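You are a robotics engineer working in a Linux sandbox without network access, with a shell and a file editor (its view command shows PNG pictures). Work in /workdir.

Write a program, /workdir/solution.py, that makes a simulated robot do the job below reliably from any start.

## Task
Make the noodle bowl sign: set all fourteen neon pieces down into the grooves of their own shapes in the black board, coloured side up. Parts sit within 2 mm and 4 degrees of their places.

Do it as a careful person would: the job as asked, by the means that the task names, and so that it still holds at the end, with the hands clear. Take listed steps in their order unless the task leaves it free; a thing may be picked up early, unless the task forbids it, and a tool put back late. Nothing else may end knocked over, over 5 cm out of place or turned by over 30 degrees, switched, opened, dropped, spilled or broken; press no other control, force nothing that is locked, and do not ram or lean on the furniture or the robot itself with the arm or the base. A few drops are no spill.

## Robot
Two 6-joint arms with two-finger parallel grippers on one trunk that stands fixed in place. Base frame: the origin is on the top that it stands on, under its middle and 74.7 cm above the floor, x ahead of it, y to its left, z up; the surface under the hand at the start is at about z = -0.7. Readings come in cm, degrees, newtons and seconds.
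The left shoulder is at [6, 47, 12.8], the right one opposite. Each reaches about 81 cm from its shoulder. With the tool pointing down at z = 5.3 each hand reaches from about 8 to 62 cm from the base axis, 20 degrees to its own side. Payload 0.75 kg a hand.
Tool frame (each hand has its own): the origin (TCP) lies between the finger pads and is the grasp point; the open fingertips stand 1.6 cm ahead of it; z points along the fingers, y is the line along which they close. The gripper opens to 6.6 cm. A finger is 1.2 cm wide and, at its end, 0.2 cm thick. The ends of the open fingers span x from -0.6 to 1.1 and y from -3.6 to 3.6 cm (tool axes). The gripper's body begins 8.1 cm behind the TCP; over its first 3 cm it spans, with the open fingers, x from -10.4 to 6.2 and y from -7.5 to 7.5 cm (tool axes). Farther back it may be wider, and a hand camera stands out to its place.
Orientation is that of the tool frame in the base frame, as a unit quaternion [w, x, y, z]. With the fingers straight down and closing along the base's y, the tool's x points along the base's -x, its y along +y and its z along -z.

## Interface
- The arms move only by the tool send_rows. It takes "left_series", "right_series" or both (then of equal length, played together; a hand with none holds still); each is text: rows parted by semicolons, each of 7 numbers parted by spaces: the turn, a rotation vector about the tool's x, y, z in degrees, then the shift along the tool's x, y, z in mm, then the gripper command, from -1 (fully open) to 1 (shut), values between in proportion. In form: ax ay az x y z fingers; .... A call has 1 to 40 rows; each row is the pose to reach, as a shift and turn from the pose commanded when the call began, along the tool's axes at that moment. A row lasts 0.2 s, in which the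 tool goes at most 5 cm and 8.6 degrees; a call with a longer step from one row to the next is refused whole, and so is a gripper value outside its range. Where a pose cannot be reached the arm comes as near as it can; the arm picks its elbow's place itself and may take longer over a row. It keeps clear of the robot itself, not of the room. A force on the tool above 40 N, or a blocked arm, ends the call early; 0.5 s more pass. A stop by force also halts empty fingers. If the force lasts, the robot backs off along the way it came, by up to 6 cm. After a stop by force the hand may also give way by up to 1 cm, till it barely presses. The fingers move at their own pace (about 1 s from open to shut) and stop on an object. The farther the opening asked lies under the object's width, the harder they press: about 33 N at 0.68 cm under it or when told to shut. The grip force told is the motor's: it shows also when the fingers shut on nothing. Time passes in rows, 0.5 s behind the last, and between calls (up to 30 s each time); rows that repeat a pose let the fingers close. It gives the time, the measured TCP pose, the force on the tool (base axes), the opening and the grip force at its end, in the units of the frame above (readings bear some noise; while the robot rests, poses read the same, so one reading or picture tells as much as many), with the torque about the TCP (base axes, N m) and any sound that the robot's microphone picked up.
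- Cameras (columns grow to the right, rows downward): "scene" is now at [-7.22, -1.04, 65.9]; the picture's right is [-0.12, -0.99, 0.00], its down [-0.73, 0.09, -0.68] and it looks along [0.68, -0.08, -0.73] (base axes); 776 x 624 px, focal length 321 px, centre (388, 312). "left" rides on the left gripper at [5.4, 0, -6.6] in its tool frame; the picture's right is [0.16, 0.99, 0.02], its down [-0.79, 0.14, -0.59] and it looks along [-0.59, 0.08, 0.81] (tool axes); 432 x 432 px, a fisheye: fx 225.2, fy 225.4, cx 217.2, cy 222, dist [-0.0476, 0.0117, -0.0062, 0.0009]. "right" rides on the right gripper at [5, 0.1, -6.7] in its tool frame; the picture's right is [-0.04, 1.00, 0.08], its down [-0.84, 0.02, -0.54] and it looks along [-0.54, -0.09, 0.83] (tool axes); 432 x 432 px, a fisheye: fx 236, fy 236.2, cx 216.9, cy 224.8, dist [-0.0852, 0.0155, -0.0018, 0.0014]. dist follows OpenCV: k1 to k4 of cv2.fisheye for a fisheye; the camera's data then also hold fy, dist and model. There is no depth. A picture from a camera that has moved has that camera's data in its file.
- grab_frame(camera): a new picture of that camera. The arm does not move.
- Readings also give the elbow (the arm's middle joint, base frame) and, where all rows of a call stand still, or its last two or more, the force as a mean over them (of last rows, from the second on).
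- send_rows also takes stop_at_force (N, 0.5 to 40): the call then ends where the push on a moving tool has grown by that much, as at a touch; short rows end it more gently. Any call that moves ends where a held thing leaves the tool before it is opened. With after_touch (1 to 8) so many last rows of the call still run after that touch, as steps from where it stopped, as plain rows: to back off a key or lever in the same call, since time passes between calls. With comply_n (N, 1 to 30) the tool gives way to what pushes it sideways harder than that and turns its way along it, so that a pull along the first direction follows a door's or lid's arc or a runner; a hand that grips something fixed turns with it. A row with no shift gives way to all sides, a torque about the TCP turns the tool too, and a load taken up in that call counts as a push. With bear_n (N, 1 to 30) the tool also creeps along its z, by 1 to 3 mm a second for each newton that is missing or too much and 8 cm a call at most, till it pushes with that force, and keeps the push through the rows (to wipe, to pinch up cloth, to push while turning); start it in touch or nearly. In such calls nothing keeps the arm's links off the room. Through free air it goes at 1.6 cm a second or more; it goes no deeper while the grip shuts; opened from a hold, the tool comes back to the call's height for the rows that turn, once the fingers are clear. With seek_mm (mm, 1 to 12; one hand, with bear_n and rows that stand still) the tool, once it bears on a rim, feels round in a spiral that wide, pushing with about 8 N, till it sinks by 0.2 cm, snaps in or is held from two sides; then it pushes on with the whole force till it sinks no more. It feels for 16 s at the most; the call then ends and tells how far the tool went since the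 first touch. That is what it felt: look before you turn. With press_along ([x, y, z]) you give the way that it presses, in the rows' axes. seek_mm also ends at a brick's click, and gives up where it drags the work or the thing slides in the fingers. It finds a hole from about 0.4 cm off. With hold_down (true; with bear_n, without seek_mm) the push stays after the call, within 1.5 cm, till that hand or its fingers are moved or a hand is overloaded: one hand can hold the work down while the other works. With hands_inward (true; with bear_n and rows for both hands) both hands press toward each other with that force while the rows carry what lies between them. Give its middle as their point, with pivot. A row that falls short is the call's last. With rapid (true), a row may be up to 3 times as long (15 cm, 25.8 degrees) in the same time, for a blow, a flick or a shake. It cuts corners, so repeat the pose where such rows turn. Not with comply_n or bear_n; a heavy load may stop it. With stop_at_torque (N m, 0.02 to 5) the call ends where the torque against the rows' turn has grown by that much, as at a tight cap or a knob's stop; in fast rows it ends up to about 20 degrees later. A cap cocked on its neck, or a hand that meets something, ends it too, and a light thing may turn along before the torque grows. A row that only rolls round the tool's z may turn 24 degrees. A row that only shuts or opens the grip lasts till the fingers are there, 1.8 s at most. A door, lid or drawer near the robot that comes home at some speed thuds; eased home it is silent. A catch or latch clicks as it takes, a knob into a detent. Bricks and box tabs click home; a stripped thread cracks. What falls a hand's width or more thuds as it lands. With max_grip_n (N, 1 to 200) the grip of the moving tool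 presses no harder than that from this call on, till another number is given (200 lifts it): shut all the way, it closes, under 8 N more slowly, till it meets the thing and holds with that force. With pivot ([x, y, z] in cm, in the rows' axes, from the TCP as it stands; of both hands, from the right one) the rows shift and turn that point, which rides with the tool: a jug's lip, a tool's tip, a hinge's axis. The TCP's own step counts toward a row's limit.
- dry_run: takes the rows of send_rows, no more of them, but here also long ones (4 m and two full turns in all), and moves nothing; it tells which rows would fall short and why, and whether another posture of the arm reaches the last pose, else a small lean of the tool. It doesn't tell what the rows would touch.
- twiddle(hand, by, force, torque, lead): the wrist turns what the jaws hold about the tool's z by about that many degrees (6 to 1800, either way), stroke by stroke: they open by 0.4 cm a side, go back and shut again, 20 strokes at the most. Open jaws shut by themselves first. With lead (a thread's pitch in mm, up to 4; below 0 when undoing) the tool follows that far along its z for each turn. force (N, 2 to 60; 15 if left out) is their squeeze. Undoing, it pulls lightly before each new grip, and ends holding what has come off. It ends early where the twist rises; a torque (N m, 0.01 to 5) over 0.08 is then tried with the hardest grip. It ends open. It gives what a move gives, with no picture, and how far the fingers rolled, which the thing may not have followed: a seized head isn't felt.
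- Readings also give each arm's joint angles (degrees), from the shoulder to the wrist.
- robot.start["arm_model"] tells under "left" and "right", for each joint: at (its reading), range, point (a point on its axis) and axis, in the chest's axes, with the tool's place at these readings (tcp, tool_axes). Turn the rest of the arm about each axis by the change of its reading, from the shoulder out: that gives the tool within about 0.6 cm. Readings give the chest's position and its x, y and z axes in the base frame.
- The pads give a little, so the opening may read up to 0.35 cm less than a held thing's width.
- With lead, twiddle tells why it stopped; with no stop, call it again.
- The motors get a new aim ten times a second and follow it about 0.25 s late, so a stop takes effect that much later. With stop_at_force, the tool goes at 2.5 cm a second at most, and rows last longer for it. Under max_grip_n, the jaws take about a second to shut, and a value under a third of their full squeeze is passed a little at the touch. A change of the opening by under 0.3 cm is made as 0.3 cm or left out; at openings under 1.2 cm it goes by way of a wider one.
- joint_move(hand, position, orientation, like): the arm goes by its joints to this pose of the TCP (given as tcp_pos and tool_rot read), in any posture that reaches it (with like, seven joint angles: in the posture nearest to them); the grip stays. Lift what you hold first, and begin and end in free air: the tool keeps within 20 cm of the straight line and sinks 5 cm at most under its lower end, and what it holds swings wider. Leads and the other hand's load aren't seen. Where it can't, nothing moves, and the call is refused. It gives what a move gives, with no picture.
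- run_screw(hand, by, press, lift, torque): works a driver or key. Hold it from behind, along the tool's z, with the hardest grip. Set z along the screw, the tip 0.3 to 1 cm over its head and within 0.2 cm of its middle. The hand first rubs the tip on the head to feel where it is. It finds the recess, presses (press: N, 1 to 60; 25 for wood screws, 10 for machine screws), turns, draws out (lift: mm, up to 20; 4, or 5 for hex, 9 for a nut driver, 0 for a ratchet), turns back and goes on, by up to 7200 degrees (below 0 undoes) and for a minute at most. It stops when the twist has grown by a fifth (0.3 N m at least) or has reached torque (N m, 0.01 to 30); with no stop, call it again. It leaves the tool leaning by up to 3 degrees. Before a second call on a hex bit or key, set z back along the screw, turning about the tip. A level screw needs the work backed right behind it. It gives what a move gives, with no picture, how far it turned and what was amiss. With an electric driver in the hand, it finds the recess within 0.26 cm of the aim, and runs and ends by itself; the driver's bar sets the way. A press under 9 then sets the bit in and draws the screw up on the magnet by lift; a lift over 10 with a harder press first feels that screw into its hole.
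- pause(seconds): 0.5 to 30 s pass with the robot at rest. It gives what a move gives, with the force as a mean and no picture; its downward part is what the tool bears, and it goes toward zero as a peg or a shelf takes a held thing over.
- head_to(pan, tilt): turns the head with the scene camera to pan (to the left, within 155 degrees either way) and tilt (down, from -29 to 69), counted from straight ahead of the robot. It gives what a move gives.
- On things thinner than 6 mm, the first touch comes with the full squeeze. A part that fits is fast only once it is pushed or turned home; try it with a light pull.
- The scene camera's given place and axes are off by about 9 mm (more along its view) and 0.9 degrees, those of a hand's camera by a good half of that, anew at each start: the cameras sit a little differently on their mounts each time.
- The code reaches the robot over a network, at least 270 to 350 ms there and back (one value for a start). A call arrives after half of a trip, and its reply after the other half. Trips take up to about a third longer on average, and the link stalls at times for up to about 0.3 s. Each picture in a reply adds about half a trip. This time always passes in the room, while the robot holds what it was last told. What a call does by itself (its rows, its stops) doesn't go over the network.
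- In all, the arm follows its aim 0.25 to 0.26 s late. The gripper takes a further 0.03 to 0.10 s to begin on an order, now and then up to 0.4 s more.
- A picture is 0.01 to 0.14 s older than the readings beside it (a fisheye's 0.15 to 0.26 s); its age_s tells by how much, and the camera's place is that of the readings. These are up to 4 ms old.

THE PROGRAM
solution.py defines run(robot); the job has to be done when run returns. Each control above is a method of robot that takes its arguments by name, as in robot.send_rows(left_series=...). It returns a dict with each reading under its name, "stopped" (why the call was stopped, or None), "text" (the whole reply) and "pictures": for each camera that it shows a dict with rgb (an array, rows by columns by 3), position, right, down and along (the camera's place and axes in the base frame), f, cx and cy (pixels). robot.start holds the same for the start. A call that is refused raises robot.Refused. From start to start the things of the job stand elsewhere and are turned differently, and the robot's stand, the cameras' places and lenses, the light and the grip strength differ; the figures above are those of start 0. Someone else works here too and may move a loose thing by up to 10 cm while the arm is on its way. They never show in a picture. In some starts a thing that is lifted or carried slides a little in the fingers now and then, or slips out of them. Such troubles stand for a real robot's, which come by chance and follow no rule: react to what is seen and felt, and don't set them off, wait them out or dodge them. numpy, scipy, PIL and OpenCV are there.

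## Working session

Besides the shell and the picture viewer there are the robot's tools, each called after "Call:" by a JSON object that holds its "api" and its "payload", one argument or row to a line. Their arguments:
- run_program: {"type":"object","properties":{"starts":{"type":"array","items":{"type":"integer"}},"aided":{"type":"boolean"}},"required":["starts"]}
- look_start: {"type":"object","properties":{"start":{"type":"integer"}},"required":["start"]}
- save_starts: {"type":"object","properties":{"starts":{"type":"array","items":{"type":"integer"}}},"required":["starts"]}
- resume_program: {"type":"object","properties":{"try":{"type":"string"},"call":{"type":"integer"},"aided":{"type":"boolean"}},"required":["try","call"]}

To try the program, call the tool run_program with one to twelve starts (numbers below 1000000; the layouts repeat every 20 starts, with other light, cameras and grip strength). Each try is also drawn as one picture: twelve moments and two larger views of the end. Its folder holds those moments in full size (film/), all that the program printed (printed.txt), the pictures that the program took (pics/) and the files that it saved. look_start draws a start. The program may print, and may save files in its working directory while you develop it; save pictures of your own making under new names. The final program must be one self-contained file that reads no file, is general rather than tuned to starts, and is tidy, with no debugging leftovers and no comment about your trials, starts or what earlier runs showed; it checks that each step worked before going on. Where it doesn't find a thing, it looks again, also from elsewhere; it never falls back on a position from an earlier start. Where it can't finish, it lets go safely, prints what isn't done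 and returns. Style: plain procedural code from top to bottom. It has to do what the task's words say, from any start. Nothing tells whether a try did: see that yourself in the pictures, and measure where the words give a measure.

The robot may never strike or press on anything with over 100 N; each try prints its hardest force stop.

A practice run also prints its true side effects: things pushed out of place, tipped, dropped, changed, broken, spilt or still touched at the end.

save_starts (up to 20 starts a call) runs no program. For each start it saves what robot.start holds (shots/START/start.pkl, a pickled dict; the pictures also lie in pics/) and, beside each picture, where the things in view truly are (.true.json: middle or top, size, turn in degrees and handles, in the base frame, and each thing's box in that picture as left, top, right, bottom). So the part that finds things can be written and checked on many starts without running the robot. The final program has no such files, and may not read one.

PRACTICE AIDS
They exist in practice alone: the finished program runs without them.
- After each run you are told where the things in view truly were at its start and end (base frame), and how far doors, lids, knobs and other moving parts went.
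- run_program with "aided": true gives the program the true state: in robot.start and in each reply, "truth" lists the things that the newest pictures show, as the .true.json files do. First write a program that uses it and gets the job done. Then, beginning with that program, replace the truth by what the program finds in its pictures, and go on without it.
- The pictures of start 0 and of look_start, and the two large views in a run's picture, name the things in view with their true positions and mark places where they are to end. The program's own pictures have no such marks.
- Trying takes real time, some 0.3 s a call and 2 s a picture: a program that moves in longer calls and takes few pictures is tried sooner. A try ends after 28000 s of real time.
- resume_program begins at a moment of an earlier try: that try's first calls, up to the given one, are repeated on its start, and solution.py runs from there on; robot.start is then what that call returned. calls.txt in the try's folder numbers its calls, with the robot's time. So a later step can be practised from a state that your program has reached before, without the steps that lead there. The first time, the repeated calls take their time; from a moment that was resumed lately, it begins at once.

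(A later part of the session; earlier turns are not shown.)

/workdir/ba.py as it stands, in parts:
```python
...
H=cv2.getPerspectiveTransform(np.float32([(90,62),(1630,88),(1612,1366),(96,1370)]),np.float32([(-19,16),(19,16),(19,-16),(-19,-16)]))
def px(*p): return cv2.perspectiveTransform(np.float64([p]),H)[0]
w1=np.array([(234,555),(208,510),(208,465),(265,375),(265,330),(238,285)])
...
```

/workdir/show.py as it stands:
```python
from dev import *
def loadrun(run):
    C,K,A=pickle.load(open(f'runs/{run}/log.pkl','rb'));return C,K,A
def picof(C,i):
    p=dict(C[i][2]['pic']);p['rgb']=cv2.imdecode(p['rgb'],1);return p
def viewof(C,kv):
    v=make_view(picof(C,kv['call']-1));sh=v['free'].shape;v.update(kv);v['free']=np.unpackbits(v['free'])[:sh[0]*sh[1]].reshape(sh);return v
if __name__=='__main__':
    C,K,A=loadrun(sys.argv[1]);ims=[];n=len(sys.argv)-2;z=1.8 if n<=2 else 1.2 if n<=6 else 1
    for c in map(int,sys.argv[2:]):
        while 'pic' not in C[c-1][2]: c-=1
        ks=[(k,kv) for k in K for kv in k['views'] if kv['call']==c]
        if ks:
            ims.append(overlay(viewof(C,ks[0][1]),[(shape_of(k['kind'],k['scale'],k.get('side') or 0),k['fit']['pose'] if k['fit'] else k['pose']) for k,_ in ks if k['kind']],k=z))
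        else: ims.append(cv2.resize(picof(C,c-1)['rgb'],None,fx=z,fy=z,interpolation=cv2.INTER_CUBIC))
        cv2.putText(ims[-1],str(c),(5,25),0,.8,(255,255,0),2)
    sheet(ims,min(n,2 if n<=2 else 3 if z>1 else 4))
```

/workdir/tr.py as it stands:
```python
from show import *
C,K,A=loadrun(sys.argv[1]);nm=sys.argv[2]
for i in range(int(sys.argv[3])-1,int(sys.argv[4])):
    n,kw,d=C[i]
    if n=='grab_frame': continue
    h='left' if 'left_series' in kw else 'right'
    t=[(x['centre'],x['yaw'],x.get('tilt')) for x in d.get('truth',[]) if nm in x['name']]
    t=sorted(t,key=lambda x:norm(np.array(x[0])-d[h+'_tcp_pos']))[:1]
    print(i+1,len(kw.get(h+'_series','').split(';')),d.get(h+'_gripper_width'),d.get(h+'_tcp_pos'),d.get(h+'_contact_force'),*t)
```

Call:
{"api": "run_program", "payload": {
  "starts": [102,104,105,108,110,111,112,113,114,115,116,119],
  "aided": true
}}

```text
start 102: the program ran to its end; ended at 1338 s after 589 calls; force stops 0; side effects: none; picture: runs/022_start102/film.png
truly, at the start (base frame, cm): grooved sign board middle [41.7, 3.1, 0.0], turned 14.0 degrees; neon bowl arc middle [46.2, 37.9, 0.7], turned -88.0 degrees; neon rim bar middle [37.1, -34.2, 0.7], turned -2.0 degrees; neon foot bar middle [26.3, 36.5, 0.7], turned 60.0 degrees; neon zigzag middle [40.8, 32.4, 0.7], turned 100.0 degrees; neon steam wave middle [35.0, 41.0, 0.7], turned 67.0 degrees; neon steam wave middle [32.7, 35.1, 0.7], turned -64.0 degrees; neon steam wave middle [35.9, 29.1, 0.7], turned 10.0 degrees; neon chopstick bar middle [44.9, -27.4, 0.7], turned -166.0 degrees; neon chopstick bar middle [28.8, -30.7, 0.7], turned -163.0 degrees; neon long bar middle [35.0, -38.4, 0.7], turned -174.0 degrees; neon letter p middle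 [36.0, -24.0, 0.7], turned -33.0 degrees; neon letter h middle [25.3, -22.6, 0.7], turned 125.0 degrees; neon letter o middle [43.1, -21.5, 0.7], turned -167.0 degrees; neon accent hook middle [26.7, 28.7, 0.7], turned -21.0 degrees; grey parts tray middle [39.5, 35.8, 0.1], turned -75.0 degrees
truly, at the end (base frame, cm): grooved sign board middle [41.7, 3.0, 0.0], turned 14.0 degrees; neon bowl arc middle [36.8, -5.6, 0.9], turned 14.0 degrees; neon rim bar middle [35.1, 0.7, 0.9], turned -166.0 degrees; neon foot bar middle [38.3, -11.7, 0.9], turned 14.0 degrees; neon zigzag middle [36.2, -3.3, 0.9], turned 14.0 degrees; neon steam wave middle [25.3, 6.6, 0.9], turned 14.0 degrees; neon steam wave middle [32.9, 8.3, 0.9], turned -166.0 degrees; neon steam wave middle [28.5, 9.6, 0.9], turned -166.0 degrees; neon chopstick bar middle [41.6, 10.9, 0.9], turned 77.0 degrees; neon chopstick bar middle [38.2, 10.8, 0.9], turned 82.0 degrees; neon long bar middle [49.3, 4.9, 0.9], turned 104.0 degrees; neon letter p middle [52.5, 16.6, 0.9], turned 14.0 degrees; neon letter h middle [54.4, 8.0, 0.9], turned -166.0 degrees; neon letter o middle [57.9, -4.0, 0.9], turned 14.0 degrees; neon accent hook middle [55.6, 1.5, 0.9], turned 14.0 degrees; white jumper lead middle [32.6, 58.4, 0.1]
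All fourteen pieces are seated.
calls 589 real 1296

start 104: the program ran to its end; ended at 1099 s after 531 calls; force stops 0; side effects: none; picture: runs/022_start104/film.png
truly, at the start (base frame, cm): grooved sign board middle [35.2, -5.0, 0.4], turned -86.0 degrees; neon bowl arc middle [43.4, 29.2, 1.1], turned 87.0 degrees; neon rim bar middle [37.5, -44.2, 1.1], turned 0.0 degrees; neon foot bar middle [19.6, 33.3, 1.1], turned 106.0 degrees; neon zigzag middle [36.9, 28.8, 1.1], turned -92.0 degrees; neon steam wave middle [27.9, 37.2, 1.1], turned 141.0 degrees; neon steam wave middle [29.2, 31.8, 1.1], turned 101.0 degrees; neon steam wave middle [29.4, 25.4, 1.1], turned -84.0 degrees; neon chopstick bar middle [42.6, -37.7, 1.1], turned -178.0 degrees; neon chopstick bar middle [27.5, -39.6, 1.1], turned -180.0 degrees; neon long bar middle [34.4, -48.5, 1.1], turned 4.0 degrees; neon letter p middle [37.3, -30.8, 1.1], turned 104.0 degrees; neon letter h middle [46.8, -31.1, 1.1], turned -90.0 degrees; neon letter o middle [25.2, -34.1, 1.1], turned -39.0 degrees; neon accent hook middle [21.4, 24.2, 1.1], turned -136.0 degrees; grey parts tray middle [34.7, 29.7, 0.4], turned -87.0 degrees
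truly, at the end (base frame, cm): grooved sign board middle [35.2, -5.1, 0.4], turned -86.0 degrees; neon bowl arc middle [27.0, 1.6, 1.3], turned -85.0 degrees; neon rim bar middle [33.9, 2.2, 1.3], turned -86.0 degrees; neon foot bar middle [20.3, 1.2, 1.3], turned 94.0 degrees; neon zigzag middle [29.5, 1.8, 1.3], turned -86.0 degrees; neon steam wave middle [44.5, 7.6, 1.3], turned 94.0 degrees; neon steam wave middle [41.8, 11.6, 1.3], turned 94.0 degrees; neon steam wave middle [42.3, 3.3, 1.3], turned 94.0 degrees; neon chopstick bar middle [43.4, -6.3, 1.3], turned 157.0 degrees; neon chopstick bar middle [43.9, -2.7, 1.3], turned -18.0 degrees; neon long bar middle [35.7, -13.4, 1.3], turned 4.0 degrees; neon letter p middle [47.5, -18.8, 1.3], turned -85.0 degrees; neon letter h middle [38.1, -19.4, 1.3], turned -86.0 degrees; neon letter o middle [25.0, -21.0, 1.3], turned -86.0 degrees; neon accent hook middle [31.1, -19.4, 1.3], turned -86.0 degrees; red jumper plug middle [22.9, 58.0, 0.8], turned -122.0 degrees
All fourteen pieces are seated.
calls 531 real 1152

start 105: the program ran to its end; ended at 1218 s after 569 calls; force stops 0; side effects: none; picture: runs/022_start105/film.png
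truly, at the start (base frame, cm): grooved sign board middle [36.4, 8.9, -0.2], turned -84.0 degrees; neon bowl arc middle [47.3, 43.7, 0.6], turned 100.0 degrees; neon rim bar middle [45.6, -28.9, 0.6], turned -168.0 degrees; neon foot bar middle [25.9, 43.8, 0.6], turned 88.0 degrees; neon zigzag middle [39.4, 42.0, 0.6], turned 90.0 degrees; neon steam wave middle [32.6, 49.4, 0.6], turned -116.0 degrees; neon steam wave middle [30.5, 42.8, 0.6], turned 42.0 degrees; neon steam wave middle [31.8, 36.0, 0.6], turned 65.0 degrees; neon chopstick bar middle [47.3, -24.5, 0.6], turned -171.0 degrees; neon chopstick bar middle [33.6, -28.1, 0.6], turned -175.0 degrees; neon long bar middle [41.5, -33.1, 0.6], turned -170.0 degrees; neon letter p middle [49.7, -16.7, 0.6], turned 32.0 degrees; neon letter h middle [40.6, -19.2, 0.6], turned -110.0 degrees; neon letter o middle [30.5, -22.6, 0.6], turned -66.0 degrees; neon accent hook middle [23.8, 36.6, 0.6], turned -77.0 degrees; grey parts tray middle [37.6, 42.3, -0.1], turned -84.0 degrees
truly, at the end (base frame, cm): grooved sign board middle [36.4, 8.9, -0.2], turned -84.0 degrees; neon bowl arc middle [28.0, 15.3, 0.8], turned -84.0 degrees; neon rim bar middle [35.0, 16.0, 0.8], turned -84.0 degrees; neon foot bar middle [21.3, 14.6, 0.8], turned 97.0 degrees; neon zigzag middle [30.4, 15.5, 0.8], turned -84.0 degrees; neon steam wave middle [45.2, 21.9, 0.8], turned -84.0 degrees; neon steam wave middle [42.4, 25.8, 0.8], turned 97.0 degrees; neon steam wave middle [43.2, 17.5, 0.8], turned 97.0 degrees; neon chopstick bar middle [45.2, 11.5, 0.8], turned -16.0 degrees; neon chopstick bar middle [44.6, 7.9, 0.8], turned -21.0 degrees; neon long bar middle [37.2, 0.6, 0.8], turned 6.0 degrees; neon letter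 p middle [49.2, -4.5, 0.8], turned -84.0 degrees; neon letter h middle [39.8, -5.4, 0.8], turned 96.0 degrees; neon letter o middle [26.7, -7.4, 0.8], turned -84.0 degrees; neon accent hook middle [32.8, -5.6, 0.8], turned -85.0 degrees; yellow jumper plug middle [31.5, -52.8, 0.2], turned -80.0 degrees
All fourteen pieces are seated.
calls 569 real 1213

start 108: the program ran to its end; ended at 1094 s after 495 calls; force stops 0; side effects: none; picture: runs/022_start108/film.png
truly, at the start (base frame, cm): grooved sign board middle [40.1, -3.9, 0.5], turned -93.0 degrees; neon bowl arc middle [48.4, 29.5, 1.2], turned -90.0 degrees; neon rim bar middle [41.7, -43.1, 1.2], turned -170.0 degrees; neon foot bar middle [25.1, 32.6, 1.2], turned -86.0 degrees; neon zigzag middle [41.3, 27.5, 1.2], turned -63.0 degrees; neon steam wave middle [34.7, 34.9, 1.2], turned -29.0 degrees; neon steam wave middle [30.9, 30.3, 1.2], turned -107.0 degrees; neon steam wave middle [33.2, 23.3, 1.2], turned 78.0 degrees; neon chopstick bar middle [47.2, -38.7, 1.2], turned -172.0 degrees; neon chopstick bar middle [33.2, -38.1, 1.2], turned -167.0 degrees; neon long bar middle [40.1, -48.0, 1.2], turned -171.0 degrees; neon letter p middle [40.8, -31.9, 1.2], turned 31.0 degrees; neon letter h middle [50.0, -31.3, 1.2], turned -71.0 degrees; neon letter o middle [31.5, -33.0, 1.2], turned 110.0 degrees; neon accent hook middle [23.5, 23.8, 1.2], turned -4.0 degrees; grey parts tray middle [38.4, 28.8, 0.6], turned -91.0 degrees
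truly, at the end (base frame, cm): grooved sign board middle [40.1, -3.9, 0.5], turned -93.0 degrees; neon bowl arc middle [33.5, 3.0, 1.4], turned -93.0 degrees; neon rim bar middle [39.8, 2.6, 1.4], turned 87.0 degrees; neon foot bar middle [27.6, 3.3, 1.4], turned 87.0 degrees; neon zigzag middle [35.8, 2.8, 1.4], turned -93.0 degrees; neon steam wave middle [49.6, 6.5, 1.4], turned 88.0 degrees; neon steam wave middle [47.7, 10.3, 1.4], turned -93.0 degrees; neon steam wave middle [47.3, 2.8, 1.4], turned 87.0 degrees; neon chopstick bar middle [47.2, -5.8, 1.4], turned -30.0 degrees; neon chopstick bar middle [48.1, -2.7, 1.4], turned -24.0 degrees; neon long bar middle [39.7, -11.3, 1.4], turned 177.0 degrees; neon letter p middle [49.5, -17.4, 1.4], turned -92.0 degrees; neon letter h middle [41.2, -16.9, 1.4], turned -92.0 degrees; neon letter o middle [29.3, -16.9, 1.4], turned -93.0 degrees; neon accent hook middle [35.0, -16.2, 1.4], turned -93.0 degrees; blue jumper plug middle [29.4, -58.5, 1.0], turned -91.0 degrees
All fourteen pieces are seated.
calls 495 real 1180

start 110: the program ran to its end; ended at 1160 s after 539 calls; force stops 0; side effects: none; picture: runs/022_start110/film.png
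truly, at the start (base frame, cm): grooved sign board middle [38.3, -2.1, -0.1], turned -9.0 degrees; neon bowl arc middle [52.3, 37.2, 0.6], turned 105.0 degrees; neon rim bar middle [35.9, -37.9, 0.6], turned 175.0 degrees; neon foot bar middle [31.9, 41.6, 0.6], turned -19.0 degrees; neon zigzag middle [46.2, 34.4, 0.6], turned 94.0 degrees; neon steam wave middle [40.2, 41.9, 0.6], turned 77.0 degrees; neon steam wave middle [39.3, 37.2, 0.6], turned -63.0 degrees; neon steam wave middle [38.1, 31.4, 0.6], turned 73.0 degrees; neon chopstick bar middle [41.6, -35.1, 0.6], turned 163.0 degrees; neon chopstick bar middle [28.5, -33.4, 0.6], turned -157.0 degrees; neon long bar middle [33.2, -40.7, 0.6], turned 178.0 degrees; neon letter p middle [45.4, -29.9, 0.6], turned 44.0 degrees; neon letter h middle [36.5, -27.2, 0.6], turned 80.0 degrees; neon letter o middle [24.2, -28.0, 0.6], turned -80.0 degrees; neon accent hook middle [32.2, 31.8, 0.6], turned 148.0 degrees; brown parts tray middle [34.3, -33.3, 0.0], turned -95.0 degrees
truly, at the end (base frame, cm): grooved sign board middle [38.2, -2.2, -0.1], turned -9.0 degrees; neon bowl arc middle [30.6, -8.1, 0.8], turned -9.0 degrees; neon rim bar middle [31.6, -1.8, 0.8], turned -9.0 degrees; neon foot bar middle [29.5, -14.2, 0.8], turned 171.0 degrees; neon zigzag middle [30.9, -5.9, 0.8], turned -8.0 degrees; neon steam wave middle [32.3, 5.9, 0.8], turned -9.0 degrees; neon steam wave middle [28.9, 8.7, 0.8], turned 171.0 degrees; neon steam wave middle [24.7, 7.1, 0.8], turned -9.0 degrees; neon chopstick bar middle [38.0, 6.1, 0.8], turned -121.0 degrees; neon chopstick bar middle [41.1, 4.9, 0.8], turned -126.0 degrees; neon long bar middle [45.7, -3.4, 0.8], turned 81.0 degrees; neon letter p middle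 [53.1, 5.9, 0.8], turned -9.0 degrees; neon letter h middle [51.6, -2.5, 0.8], turned 171.0 degrees; neon letter o middle [50.2, -14.7, 0.8], turned -9.0 degrees; neon accent hook middle [50.2, -8.8, 0.8], turned -8.0 degrees; white jumper plug middle [32.8, 56.7, 0.3], turned -89.0 degrees
All fourteen pieces are seated.
calls 539 real 1197

start 111: the program ran to its end; ended at 1047 s after 494 calls; force stops 0; side effects: none; picture: runs/022_start111/film.png
truly, at the start (base frame, cm): grooved sign board middle [43.2, -6.1, 0.0], turned -94.0 degrees; neon bowl arc middle [51.5, 29.5, 0.7], turned -100.0 degrees; neon rim bar middle [38.4, -42.8, 0.7], turned -178.0 degrees; neon foot bar middle [28.7, 34.2, 0.7], turned 60.0 degrees; neon zigzag middle [43.7, 27.1, 0.7], turned -104.0 degrees; neon steam wave middle [36.3, 35.4, 0.7], turned -28.0 degrees; neon steam wave middle [35.4, 29.7, 0.7], turned 97.0 degrees; neon steam wave middle [35.4, 25.4, 0.7], turned 76.0 degrees; neon chopstick bar middle [45.8, -39.5, 0.7], turned -176.0 degrees; neon chopstick bar middle [28.6, -40.3, 0.7], turned 26.0 degrees; neon long bar middle [37.5, -45.7, 0.7], turned -178.0 degrees; neon letter p middle [46.4, -32.6, 0.7], turned -141.0 degrees; neon letter h middle [37.0, -32.4, 0.7], turned 68.0 degrees; neon letter o middle [27.6, -32.0, 0.7], turned 112.0 degrees; neon accent hook middle [28.3, 24.9, 0.7], turned 50.0 degrees; grey parts tray middle [40.3, 29.9, 0.1], turned -95.0 degrees
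truly, at the end (base frame, cm): grooved sign board middle [43.2, -6.1, 0.0], turned -94.0 degrees; neon bowl arc middle [36.4, 1.2, 0.9], turned -94.0 degrees; neon rim bar middle [43.0, 0.8, 0.9], turned 87.0 degrees; neon foot bar middle [30.0, 1.6, 0.9], turned -94.0 degrees; neon zigzag middle [38.6, 1.2, 0.9], turned -94.0 degrees; neon steam wave middle [51.5, 8.8, 0.9], turned 86.0 degrees; neon steam wave middle [51.1, 0.8, 0.9], turned -94.0 degrees; neon steam wave middle [53.6, 4.7, 0.9], turned 86.0 degrees; neon chopstick bar middle [50.7, -8.4, 0.9], turned -31.0 degrees; neon chopstick bar middle [51.7, -5.1, 0.9], turned 154.0 degrees; neon long bar middle [42.6, -14.1, 0.9], turned 176.0 degrees; neon letter p middle [53.0, -20.9, 0.9], turned -94.0 degrees; neon letter h middle [44.1, -20.0, 0.9], turned -94.0 degrees; neon letter o middle [31.3, -19.8, 0.9], turned -94.0 degrees; neon accent hook middle [37.4, -19.1, 0.9], turned -95.0 degrees; red jumper plug middle [28.2, 59.5, 0.4], turned -81.0 degrees
All fourteen pieces are seated.
calls 494 real 1067

start 112: the program ran to its end; ended at 1439 s after 674 calls; force stops 0; side effects: none; picture: runs/022_start112/film.png
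truly, at the start (base frame, cm): grooved sign board middle [44.2, -10.4, 0.2], turned -81.0 degrees; neon bowl arc middle [48.6, 23.3, 1.0], turned 104.0 degrees; neon rim bar middle [45.5, -46.9, 1.0], turned -171.0 degrees; neon foot bar middle [25.3, 26.1, 1.0], turned -56.0 degrees; neon zigzag middle [42.2, 19.4, 1.0], turned 94.0 degrees; neon steam wave middle [34.5, 29.4, 1.0], turned 121.0 degrees; neon steam wave middle [32.0, 23.9, 1.0], turned -47.0 degrees; neon steam wave middle [36.2, 17.8, 1.0], turned 113.0 degrees; neon chopstick bar middle [53.1, -41.6, 1.0], turned -172.0 degrees; neon chopstick bar middle [36.5, -44.7, 1.0], turned 28.0 degrees; neon long bar middle [45.8, -52.3, 1.0], turned -168.0 degrees; neon letter p middle [53.9, -34.3, 1.0], turned 148.0 degrees; neon letter h middle [42.9, -37.1, 1.0], turned 84.0 degrees; neon letter o middle [32.6, -40.1, 1.0], turned 92.0 degrees; neon accent hook middle [27.4, 17.7, 1.0], turned -116.0 degrees; grey parts tray middle [39.6, 22.9, 0.3], turned -81.0 degrees
truly, at the end (base frame, cm): grooved sign board middle [44.2, -10.4, 0.2], turned -81.0 degrees; neon bowl arc middle [35.9, -4.6, 1.2], turned -81.0 degrees; neon rim bar middle [42.6, -3.6, 1.2], turned 98.0 degrees; neon foot bar middle [29.6, -5.6, 1.2], turned -82.0 degrees; neon zigzag middle [38.2, -4.3, 1.2], turned -81.0 degrees; neon steam wave middle [50.4, -2.0, 1.2], turned -81.0 degrees; neon steam wave middle [52.0, 2.3, 1.2], turned -81.0 degrees; neon steam wave middle [49.2, 5.9, 1.2], turned -81.0 degrees; neon chopstick bar middle [52.0, -11.0, 1.2], turned -19.0 degrees; neon chopstick bar middle [52.4, -7.5, 1.2], turned -13.0 degrees; neon long bar middle [45.3, -18.3, 1.2], turned -171.0 degrees; neon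 letter p middle [56.8, -22.6, 1.2], turned -81.0 degrees; neon letter h middle [48.0, -23.8, 1.2], turned -81.0 degrees; neon letter o middle [35.6, -26.1, 1.2], turned -82.0 degrees; neon accent hook middle [41.3, -24.2, 1.2], turned -82.0 degrees; green jumper lead middle [32.1, 55.0, 0.3]
The chopstick slipped out of the fingers.
The chopstick slipped out of the fingers.
All fourteen pieces are seated.
calls 674 real 1450

start 113: the program ran to its end; ended at 1164 s after 556 calls; force stops 0; side effects: none; picture: runs/022_start113/film.png
truly, at the start (base frame, cm): grooved sign board middle [45.9, -5.5, -0.1], turned -89.0 degrees; neon bowl arc middle [46.9, 25.9, 0.6], turned 104.0 degrees; neon rim bar middle [40.9, -45.7, 0.6], turned 174.0 degrees; neon foot bar middle [27.9, 33.4, 0.6], turned 140.0 degrees; neon zigzag middle [39.4, 25.1, 0.6], turned 87.0 degrees; neon steam wave middle [35.3, 33.8, 0.6], turned 34.0 degrees; neon steam wave middle [34.5, 27.8, 0.6], turned 53.0 degrees; neon steam wave middle [33.5, 22.6, 0.6], turned -75.0 degrees; neon chopstick bar middle [46.7, -41.8, 0.6], turned -170.0 degrees; neon chopstick bar middle [30.8, -42.2, 0.6], turned -4.0 degrees; neon long bar middle [38.8, -50.1, 0.6], turned -174.0 degrees; neon letter p middle [50.9, -34.5, 0.6], turned 71.0 degrees; neon letter h middle [39.1, -35.9, 0.6], turned -110.0 degrees; neon letter o middle [29.3, -36.4, 0.6], turned -29.0 degrees; neon accent hook middle [26.5, 23.1, 0.6], turned -170.0 degrees; grey parts tray middle [40.0, 26.6, 0.0], turned -92.0 degrees
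truly, at the end (base frame, cm): grooved sign board middle [45.9, -5.5, -0.1], turned -89.0 degrees; neon bowl arc middle [38.9, 0.9, 0.8], turned -89.0 degrees; neon rim bar middle [45.1, 0.9, 0.8], turned 91.0 degrees; neon foot bar middle [32.9, 0.8, 0.8], turned 91.0 degrees; neon zigzag middle [41.1, 0.9, 0.8], turned -89.0 degrees; neon steam wave middle [52.8, 1.6, 0.8], turned -89.0 degrees; neon steam wave middle [52.6, 9.0, 0.8], turned 91.0 degrees; neon steam wave middle [54.8, 5.4, 0.8], turned -89.0 degrees; neon chopstick bar middle [53.8, -4.0, 0.8], turned -21.0 degrees; neon chopstick bar middle [53.2, -7.1, 0.8], turned 154.0 degrees; neon long bar middle [46.0, -13.0, 0.8], turned -179.0 degrees; neon letter p middle [56.3, -18.5, 0.8], turned -89.0 degrees; neon letter h middle [47.8, -18.4, 0.8], turned 91.0 degrees; neon letter o middle [35.9, -19.2, 0.8], turned -89.0 degrees; neon accent hook middle [41.5, -18.2, 0.8], turned -89.0 degrees; red jumper plug middle [28.5, 55.8, 0.4], turned -85.0 degrees
The zigzag slipped out of the fingers.
All fourteen pieces are seated.
calls 556 real 1198

start 114: the program ran to its end; ended at 1027 s after 463 calls; force stops 0; side effects: none; picture: runs/022_start114/film.png
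truly, at the start (base frame, cm): grooved sign board middle [40.4, 2.5, 0.5], turned 177.0 degrees; neon bowl arc middle [46.9, 36.3, 1.2], turned 73.0 degrees; neon rim bar middle [43.2, -36.6, 1.2], turned -171.0 degrees; neon foot bar middle [24.0, 38.6, 1.2], turned 88.0 degrees; neon zigzag middle [37.9, 35.0, 1.2], turned 80.0 degrees; neon steam wave middle [30.0, 43.3, 1.2], turned -29.0 degrees; neon steam wave middle [31.4, 35.6, 1.2], turned 83.0 degrees; neon steam wave middle [30.4, 31.6, 1.2], turned 61.0 degrees; neon chopstick bar middle [49.0, -30.7, 1.2], turned 174.0 degrees; neon chopstick bar middle [31.4, -35.3, 1.2], turned -146.0 degrees; neon long bar middle [39.1, -40.3, 1.2], turned -173.0 degrees; neon letter p middle [40.1, -24.4, 1.2], turned 77.0 degrees; neon letter h middle [49.8, -24.6, 1.2], turned 39.0 degrees; neon letter o middle [27.2, -27.2, 1.2], turned 126.0 degrees; neon accent hook middle [23.7, 31.3, 1.2], turned -81.0 degrees; brown parts tray middle [39.0, -32.2, 0.6], turned -82.0 degrees
truly, at the end (base frame, cm): grooved sign board middle [40.4, 2.5, 0.5], turned 177.0 degrees; neon bowl arc middle [47.7, 9.4, 1.4], turned 177.0 degrees; neon rim bar middle [47.2, 2.8, 1.4], turned -3.0 degrees; neon foot bar middle [48.1, 15.7, 1.4], turned -3.0 degrees; neon zigzag middle [47.6, 7.0, 1.4], turned 177.0 degrees; neon steam wave middle [47.4, -5.4, 1.4], turned -4.0 degrees; neon steam wave middle [51.2, -7.8, 1.4], turned 176.0 degrees; neon steam wave middle [55.3, -5.8, 1.4], turned 177.0 degrees; neon chopstick bar middle [41.5, -6.0, 1.4], turned -115.0 degrees; neon chopstick bar middle [38.2, -5.0, 1.4], turned -120.0 degrees; neon long bar middle [32.4, 3.0, 1.4], turned -93.0 degrees; neon letter p middle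 [25.8, -7.4, 1.4], turned 177.0 degrees; neon letter h middle [26.5, 1.5, 1.4], turned -3.0 degrees; neon letter o middle [26.6, 14.1, 1.4], turned 177.0 degrees; neon accent hook middle [27.4, 8.2, 1.4], turned 177.0 degrees; blue jumper plug middle [25.0, -56.7, 1.0], turned -163.0 degrees
All fourteen pieces are seated.
calls 463 real 1040

start 115: the program ran to its end; ended at 1002 s after 474 calls; force stops 0; side effects: none; picture: runs/022_start115/film.png
truly, at the start (base frame, cm): grooved sign board middle [39.5, -2.8, -0.3], turned -90.0 degrees; neon bowl arc middle [46.7, 33.2, 0.4], turned 102.0 degrees; neon rim bar middle [47.3, -40.2, 0.4], turned -173.0 degrees; neon foot bar middle [22.4, 36.2, 0.4], turned 111.0 degrees; neon zigzag middle [38.1, 32.2, 0.4], turned 116.0 degrees; neon steam wave middle [32.2, 39.5, 0.4], turned -151.0 degrees; neon steam wave middle [32.0, 32.6, 0.4], turned 79.0 degrees; neon steam wave middle [33.6, 25.3, 0.4], turned 62.0 degrees; neon chopstick bar middle [50.9, -35.8, 0.4], turned -169.0 degrees; neon chopstick bar middle [35.1, -38.7, 0.4], turned -173.0 degrees; neon long bar middle [42.8, -43.7, 0.4], turned -176.0 degrees; neon letter p middle [42.6, -29.4, 0.4], turned 125.0 degrees; neon letter h middle [51.9, -29.9, 0.4], turned -93.0 degrees; neon letter o middle [29.8, -31.8, 0.4], turned -174.0 degrees; neon accent hook middle [25.1, 25.1, 0.4], turned -12.0 degrees; grey parts tray middle [36.5, 32.6, -0.2], turned -88.0 degrees
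truly, at the end (base frame, cm): grooved sign board middle [39.5, -2.7, -0.3], turned -89.0 degrees; neon bowl arc middle [32.1, 4.1, 0.6], turned -89.0 degrees; neon rim bar middle [38.8, 4.1, 0.6], turned 90.0 degrees; neon foot bar middle [25.7, 4.1, 0.6], turned 90.0 degrees; neon zigzag middle [34.4, 4.2, 0.6], turned -90.0 degrees; neon steam wave middle [46.8, 12.8, 0.6], turned 91.0 degrees; neon steam wave middle [49.1, 8.8, 0.6], turned 90.0 degrees; neon steam wave middle [46.8, 4.8, 0.6], turned 90.0 degrees; neon chopstick bar middle [47.9, -1.1, 0.6], turned -22.0 degrees; neon chopstick bar middle [47.2, -4.5, 0.6], turned -26.0 degrees; neon long bar middle [39.6, -10.6, 0.6], turned -179.0 degrees; neon letter p middle [50.3, -16.7, 0.6], turned -90.0 degrees; neon letter h middle [41.4, -16.6, 0.6], turned 91.0 degrees; neon letter o middle [28.7, -17.3, 0.6], turned -90.0 degrees; neon accent hook middle [34.7, -16.1, 0.6], turned -90.0 degrees; blue jumper plug middle [32.3, -59.4, 0.1], turned -63.0 degrees
All fourteen pieces are seated.
calls 474 real 1052

start 116: the program ran to its end; ended at 1151 s after 551 calls; force stops 0; side effects: none; picture: runs/022_start116/film.png
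truly, at the start (base frame, cm): grooved sign board middle [38.9, -3.5, 0.4], turned -85.0 degrees; neon bowl arc middle [46.7, 30.7, 1.2], turned 86.0 degrees; neon rim bar middle [43.2, -42.3, 1.2], turned 2.0 degrees; neon foot bar middle [23.4, 33.1, 1.2], turned -79.0 degrees; neon zigzag middle [37.9, 28.5, 1.2], turned 91.0 degrees; neon steam wave middle [30.3, 38.0, 1.2], turned -109.0 degrees; neon steam wave middle [30.7, 32.4, 1.2], turned -59.0 degrees; neon steam wave middle [30.3, 24.9, 1.2], turned 100.0 degrees; neon chopstick bar middle [49.7, -38.7, 1.2], turned -177.0 degrees; neon chopstick bar middle [33.5, -38.7, 1.2], turned -177.0 degrees; neon long bar middle [40.2, -45.9, 1.2], turned -1.0 degrees; neon letter p middle [50.3, -33.3, 1.2], turned -101.0 degrees; neon letter h middle [41.3, -33.0, 1.2], turned 94.0 degrees; neon letter o middle [30.1, -32.1, 1.2], turned -12.0 degrees; neon accent hook middle [23.9, 22.4, 1.2], turned -29.0 degrees; brown parts tray middle [40.9, -37.9, 0.5], turned -86.0 degrees
truly, at the end (base frame, cm): grooved sign board middle [38.9, -3.5, 0.4], turned -85.0 degrees; neon bowl arc middle [30.5, 3.1, 1.4], turned -84.0 degrees; neon rim bar middle [37.6, 3.8, 1.4], turned -84.0 degrees; neon foot bar middle [23.6, 2.6, 1.4], turned 95.0 degrees; neon zigzag middle [32.9, 3.4, 1.4], turned -85.0 degrees; neon steam wave middle [45.2, 13.7, 1.4], turned -85.0 degrees; neon steam wave middle [48.1, 9.6, 1.4], turned 95.0 degrees; neon steam wave middle [46.0, 5.1, 1.4], turned -84.0 degrees; neon chopstick bar middle [47.7, -0.9, 1.4], turned -17.0 degrees; neon chopstick bar middle [47.2, -4.6, 1.4], turned -22.0 degrees; neon long bar middle [39.6, -12.0, 1.4], turned 5.0 degrees; neon letter p middle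 [51.7, -17.3, 1.4], turned -85.0 degrees; neon letter h middle [42.2, -18.0, 1.4], turned 95.0 degrees; neon letter o middle [28.7, -19.9, 1.4], turned -85.0 degrees; neon accent hook middle [35.0, -18.2, 1.4], turned -85.0 degrees; blue jumper plug middle [31.5, -59.0, 0.8], turned -119.0 degrees
All fourteen pieces are seated.
calls 551 real 1155

start 119: the program ran to its end; ended at 1335 s after 595 calls; force stops 0; side effects: none; picture: runs/022_start119/film.png
truly, at the start (base frame, cm): grooved sign board middle [45.6, 5.7, -0.4], turned -169.0 degrees; neon bowl arc middle [46.7, 38.2, 0.4], turned -97.0 degrees; neon rim bar middle [42.0, -32.6, 0.4], turned -178.0 degrees; neon foot bar middle [23.2, 42.0, 0.4], turned 72.0 degrees; neon zigzag middle [38.6, 35.6, 0.4], turned 97.0 degrees; neon steam wave middle [34.1, 45.5, 0.4], turned 93.0 degrees; neon steam wave middle [29.6, 38.6, 0.4], turned -171.0 degrees; neon steam wave middle [32.8, 30.8, 0.4], turned -34.0 degrees; neon chopstick bar middle [48.2, -27.8, 0.4], turned -5.0 degrees; neon chopstick bar middle [31.9, -29.5, 0.4], turned -168.0 degrees; neon long bar middle [39.9, -38.0, 0.4], turned -174.0 degrees; neon letter p middle [51.7, -20.1, 0.4], turned 171.0 degrees; neon letter h middle [40.0, -21.7, 0.4], turned 175.0 degrees; neon letter o middle [27.6, -22.9, 0.4], turned 7.0 degrees; neon accent hook middle [24.2, 29.8, 0.4], turned 86.0 degrees; grey parts tray middle [38.1, 38.2, -0.2], turned -85.0 degrees
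truly, at the end (base frame, cm): grooved sign board middle [45.6, 5.6, -0.4], turned -169.0 degrees; neon bowl arc middle [50.9, 13.8, 0.6], turned -169.0 degrees; neon rim bar middle [52.2, 7.4, 0.6], turned -170.0 degrees; neon foot bar middle [49.7, 20.0, 0.6], turned -169.0 degrees; neon zigzag middle [51.3, 11.6, 0.6], turned -170.0 degrees; neon steam wave middle [61.7, 1.2, 0.6], turned -170.0 degrees; neon steam wave middle [58.2, -1.7, 0.6], turned -169.0 degrees; neon steam wave middle [54.0, -0.2, 0.6], turned -170.0 degrees; neon chopstick bar middle [45.3, -2.2, 0.6], turned 74.0 degrees; neon chopstick bar middle [48.7, -2.3, 0.6], turned 79.0 degrees; neon long bar middle [37.9, 4.2, 0.6], turned 100.0 degrees; neon letter p middle [34.0, -7.2, 0.6], turned -170.0 degrees; neon letter h middle [32.6, 1.4, 0.6], turned 11.0 degrees; neon letter o middle [29.8, 13.5, 0.6], turned -170.0 degrees; neon accent hook middle [31.9, 8.0, 0.6], turned -170.0 degrees; white jumper lead middle [35.1, 57.1, -0.3]
All fourteen pieces are seated.
calls 595 real 1405
```

```bash
cd /workdir && python3 ev.py 022 | sed 's/np.float64//g' | cut -c1-200
```

```text
# 022_start102 moves 19 wiggles 16 unconf 1 checks 6 calls 589 n 14 xy 1.5 z -0.4..-0.4 yaw 0.1 tilt 0 []
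    letter H right  None 2.1 tilt 0 0 lean 0 :: 122 GRIP FAILED
# 022_start104 moves 16 wiggles 21 unconf 3 checks 5 calls 531 n 14 xy 1.6 z -1.0..-1.0 yaw 0.7 tilt 0 []
    long bar right  3 0.5 tilt 0 0 lean 0 :: 230 NOT SEATED
# 022_start105 moves 17 wiggles 19 unconf 0 checks 4 calls 569 n 14 xy 1.2 z -0.0..-0.0 yaw 1.3 tilt 0 []
# 022_start108 moves 15 wiggles 21 unconf 1 checks 4 calls 495 n 14 xy 1.4 z 0.1..0.1 yaw 0.5 tilt 0 []
    long bar right  3 0.5 tilt 0 0 lean 0 :: 313 NOT SEATED
# 022_start110 moves 16 wiggles 18 unconf 1 checks 6 calls 539 n 14 xy 1.2 z -0.2..-0.2 yaw 0.9 tilt 0 []
# 022_start111 moves 15 wiggles 14 unconf 0 checks 4 calls 494 n 14 xy 1.5 z -0.6..-0.6 yaw 1.4 tilt 0 []
# 022_start112 moves 21 wiggles 19 unconf 6 checks 4 calls 674 n 14 xy 1.3 z 0.5..0.5 yaw 0.6 tilt 0 []
    chopstick right  4 1.5 tilt 24 0 lean 0 :: 281 STOPPED in row 9 (right hand): the held thing left the tool; the commanded pose is now the measu
    chopstick right  4 1.5 tilt 24 0 lean 0 :: 286 NOT SEATED
    chopstick right FALLEN None 0.6 tilt 0 -22 lean 0 :: 313 NOT RIGHTED
    chopstick right FALLEN None 0.6 tilt 0 22 lean 0 :: 341 NOT RIGHTED
    chopstick right FALLEN None 0.7 tilt 0 22 lean 0 :: 358 STOPPED in row 11 (right hand): the held thing left the tool; the commanded pose is now the meas
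    chopstick right FALLEN None 0.7 tilt 0 22 lean 0 :: 363 NOT RIGHTED
    chopstick right FALLEN None 0.7 tilt 0 -22 lean 0 :: 596 NOT RIGHTED
    chopstick right FALLEN None 1.0 tilt 0 -22 lean 0 :: 622 RIGHTED
# 022_start113 moves 17 wiggles 18 unconf 0 checks 4 calls 556 n 14 xy 1.8 z 0.0..0.0 yaw 0.1 tilt 55 [((1.8270318399944474), (0.02973430249226916), (0.09999999999999432), 55, 'chopstick')]
    chopstick right  4 4.9 tilt 35 0 lean 0 :: 302 PUT FAILED, back
    chopstick right  4 4.9 tilt 35 0 lean 0 :: 311 NOT SEATED
    zigzag left  6 0.7 tilt 0 0 lean 0 :: 387 STOPPED in row 8 (left hand): the held thing left the tool; the commanded pose is now the measur
    zigzag left  6 0.7 tilt 0 0 lean 0 :: 392 NOT SEATED
# 022_start114 moves 14 wiggles 17 unconf 1 checks 3 calls 463 n 14 xy 1.7 z -0.5..-0.5 yaw 0.8 tilt 0 []
# 022_start115 moves 14 wiggles 19 unconf 0 checks 4 calls 474 n 14 xy 1.6 z -0.5..-0.5 yaw 0.6 tilt 0 []
# 022_start116 moves 16 wiggles 17 unconf 1 checks 4 calls 551 n 14 xy 1.3 z -0.2..-0.2 yaw 0.6 tilt 0 []
    long bar right  3 0.5 tilt 0 0 lean 0 :: 182 NOT SEATED
# 022_start119 moves 16 wiggles 25 unconf 1 checks 4 calls 595 n 14 xy 1.2 z 0.7..0.7 yaw 0.6 tilt 0 []
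    long bar right  3 1.1 tilt 12 0 lean 0 :: 426 NOT SEATED
```

```bash
cd /workdir && grep "=====" runs/022_start113/notes.txt | cut -c1-80; python3 - <<'E'
from show import *
C,K,A=loadrun('022_start113');last=None
for i,(n,kw,d) in enumerate(C):
    t=[(x['centre'],x['yaw'],x.get('tilt')) for x in d.get('truth',[]) if 'chop' in x['name'] and x.get('tilt',0)>8]
    if t and t!=last: print(i+1,n,[k[:5] for k in kw],d.get('right_gripper_width'),t);last=t
E
```

```text
64 ===== accent hook left  None 1.8 tilt 12 0 lean 0 [-29.0 -18.9  -0.6]
89 ===== accent hook right  13 0.8 tilt 0 0 lean 0 [  1.3 -11.3   0.1]
117 ===== letter H right  11 0.4 tilt 0 0 lean 0 [30.2 -7.4 -0.6]
145 ===== long bar right  3 0.5 tilt 0 0 lean 0 [44.5 -8.0 -0.5]
171 ===== rim bar right  1 1.3 tilt 24 0 lean 0 [40.1 -5.8 -0.5]
199 ===== letter P right  10 1.4 tilt 0 0 lean 0 [29.4  3.6 -0.5]
234 ===== letter O right  12 1.5 tilt 0 0 lean 0 [ 30.4 -17.8  -0.5]
262 ===== chopstick right  5 2.2 tilt 30 0 lean 0 [ 36.3 -15.9  -0.5]
291 ===== chopstick right  4 4.9 tilt 35 0 lean 0 [36.3  0.0 -0.5]
315 ===== chopstick right  4 4.9 tilt 30 0 lean 0 [36.1  0.0 -0.5]
346 ===== foot bar left  2 0.4 tilt 0 0 lean 0 [-39.4 -17.0  -0.7]
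376 ===== zigzag left  6 0.7 tilt 0 0 lean 0 [-30.8  -5.8  -0.6]
396 ===== steam wave left  7 1.1 tilt 12 0 lean 0 [-33.5 -10.7  -0.7]
426 ===== bowl arc left  0 1.7 tilt 0 0 lean 0 [-31.6   2.5  -0.6]
455 ===== zigzag left  6 1.7 tilt -12 0 lean 0 [-30.5  -6.7  -0.7]
484 ===== steam wave left  9 2.1 tilt 35 0 lean 0 [-39.4  -9.7  -0.6]
511 ===== steam wave left  8 2.6 tilt -24 0 lean 0 [-28.4 -11.6  -0.7]
336 send_rows ['right', 'max_g'] 2.42 [([53.7, -4.0, 0.8], -21.0, 58)]
337 send_rows ['right'] 2.41 [([53.7, -4.0, 0.8], -21.0, 53)]
414 send_rows ['left_'] 6.58 [([53.7, -4.0, 0.8], -21.0, 54)]
415 send_rows ['left_'] 6.58 [([53.7, -4.0, 0.8], -21.0, 53)]
499 send_rows ['left_'] 6.58 [([53.8, -4.0, 0.8], -21.0, 53)]
525 send_rows ['left_'] 6.58 [([53.8, -4.0, 0.8], -21.0, 55)]
```

```bash
cd /workdir && python3 tr.py 022_start113 chop 325 338; awk '$1>=315 && $1<=343' runs/022_start113/notes.txt | grep -v "  off [^c]\|aimed" | cut -c1-140; grep "off chopstick 4" runs/022_start113/notes.txt | tail -12; python3 show.py 022_start113 329 339 341 342 546 548
```

```text
325 3 1.01 [51.52, -40.78, 1.8] [-13.3, -1.8, 1.6] ([46.6, -41.7, 0.6], -169.0, 0)
326 40 1.01 [49.08, -2.77, 5.43] [10.3, 13.4, -2.6] ([53.6, -5.3, 4.0], -27.0, 0)
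327 3 1.01 [49.22, -1.81, 5.11] [12.5, 18.4, -0.3] ([53.9, -3.8, 3.6], -21.0, 0)
329 4 1.01 [49.19, -1.95, 2.76] [3.0, 2.6, 0.6] ([53.9, -4.1, 1.3], -21.0, 0)
331 2 1.01 [49.07, -1.8, 2.67] [-13.3, -19.6, 0.3] ([53.8, -3.9, 1.3], -21.0, 0)
332 2 1.01 [49.05, -1.83, 2.64] [9.1, 13.7, -4.2] ([53.8, -3.9, 1.2], -21.0, 1)
333 17 1.01 [49.12, -1.72, 2.21] [-2.2, -6.8, -0.7] ([53.8, -3.8, 0.8], -21.0, 0)
334 17 1.01 [49.12, -1.72, 2.21] [3.7, 4.5, 6.2] ([53.8, -3.8, 0.8], -21.0, 0)
335 2 1.01 [49.2, -1.57, 2.89] [-12.7, -18.5, 0.4] ([53.9, -3.7, 1.4], -21.0, 0)
336 3 2.42 [49.16, -1.65, 2.45] [-0.9, -2.6, -0.3] ([53.7, -4.0, 0.8], -21.0, 58)
337 5 2.41 [49.0, -1.77, 5.03] [-10.1, -15.8, -0.5] ([53.7, -4.0, 0.8], -21.0, 53)
338 6 6.58 [51.71, -3.72, 12.17] [-5.4, -5.9, -4.0] ([53.7, -4.0, 0.8], -21.0, 53)
315 ===== chopstick right  4 4.9 tilt 30 0 lean 0 [36.1  0.0 -0.5]
317 close True 126 1.0 1.0 1.0 [ 0.4  0.1 -0.8  0.0  0.1  0.1]
325 shut 1.01 [-0.4 -0.0  1.6  0.0  0.1  0.0]
328 held 98 1.0 [-0.5  0.1  0.8 -0.3 -0.6 -0.1] [0.3 0.1 1.0 2.9 0.8 0.1]
328 track 402 1.0 [ 0.0  0.0  0.8 -0.1 -0.1 -0.1]
330 held 98 1.0 [-0.0  0.0 -0.2 -0.1  0.2 -0.0] [0.2 0.1 1.0 2.9 0.8 0.1]
330 track 270 0.98 [-0.3 -0.0  0.7 -0.0 -0.1 -0.1]
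333 WIGGLE [ 0.6 -0.6 -4.8 -0.2 -0.5 -0.2]
334 press [ 0.6 -0.3 -4.7 -0.1 -0.4 -0.5]
341 track 1558 1.0 [-0.1  0.1  0.6  0.0 -0.0  0.1]
341   off chopstick 4 [ 1.9 -3.6 -3.2] 0
341   off chopstick 5 [0.3 0.0 0.8] 0
341   off chopstick 4 [ 1.9 -3.6 -3.2] 0
451   off chopstick 4 [ 2.8 -5.6 -2.4] 2
507   off chopstick 4 [ 5.5 -3.5 -3.4] 0
532   off chopstick 4 [ 5.1 -2.3 -1.4] 0
541   off chopstick 4 [ 3.9 -5.1 -1.8] 2
545   off chopstick 4 [ 3.8 -4.8 -2.0] 1
550   off chopstick 4 [2.8 2.2 2.4] 0
```

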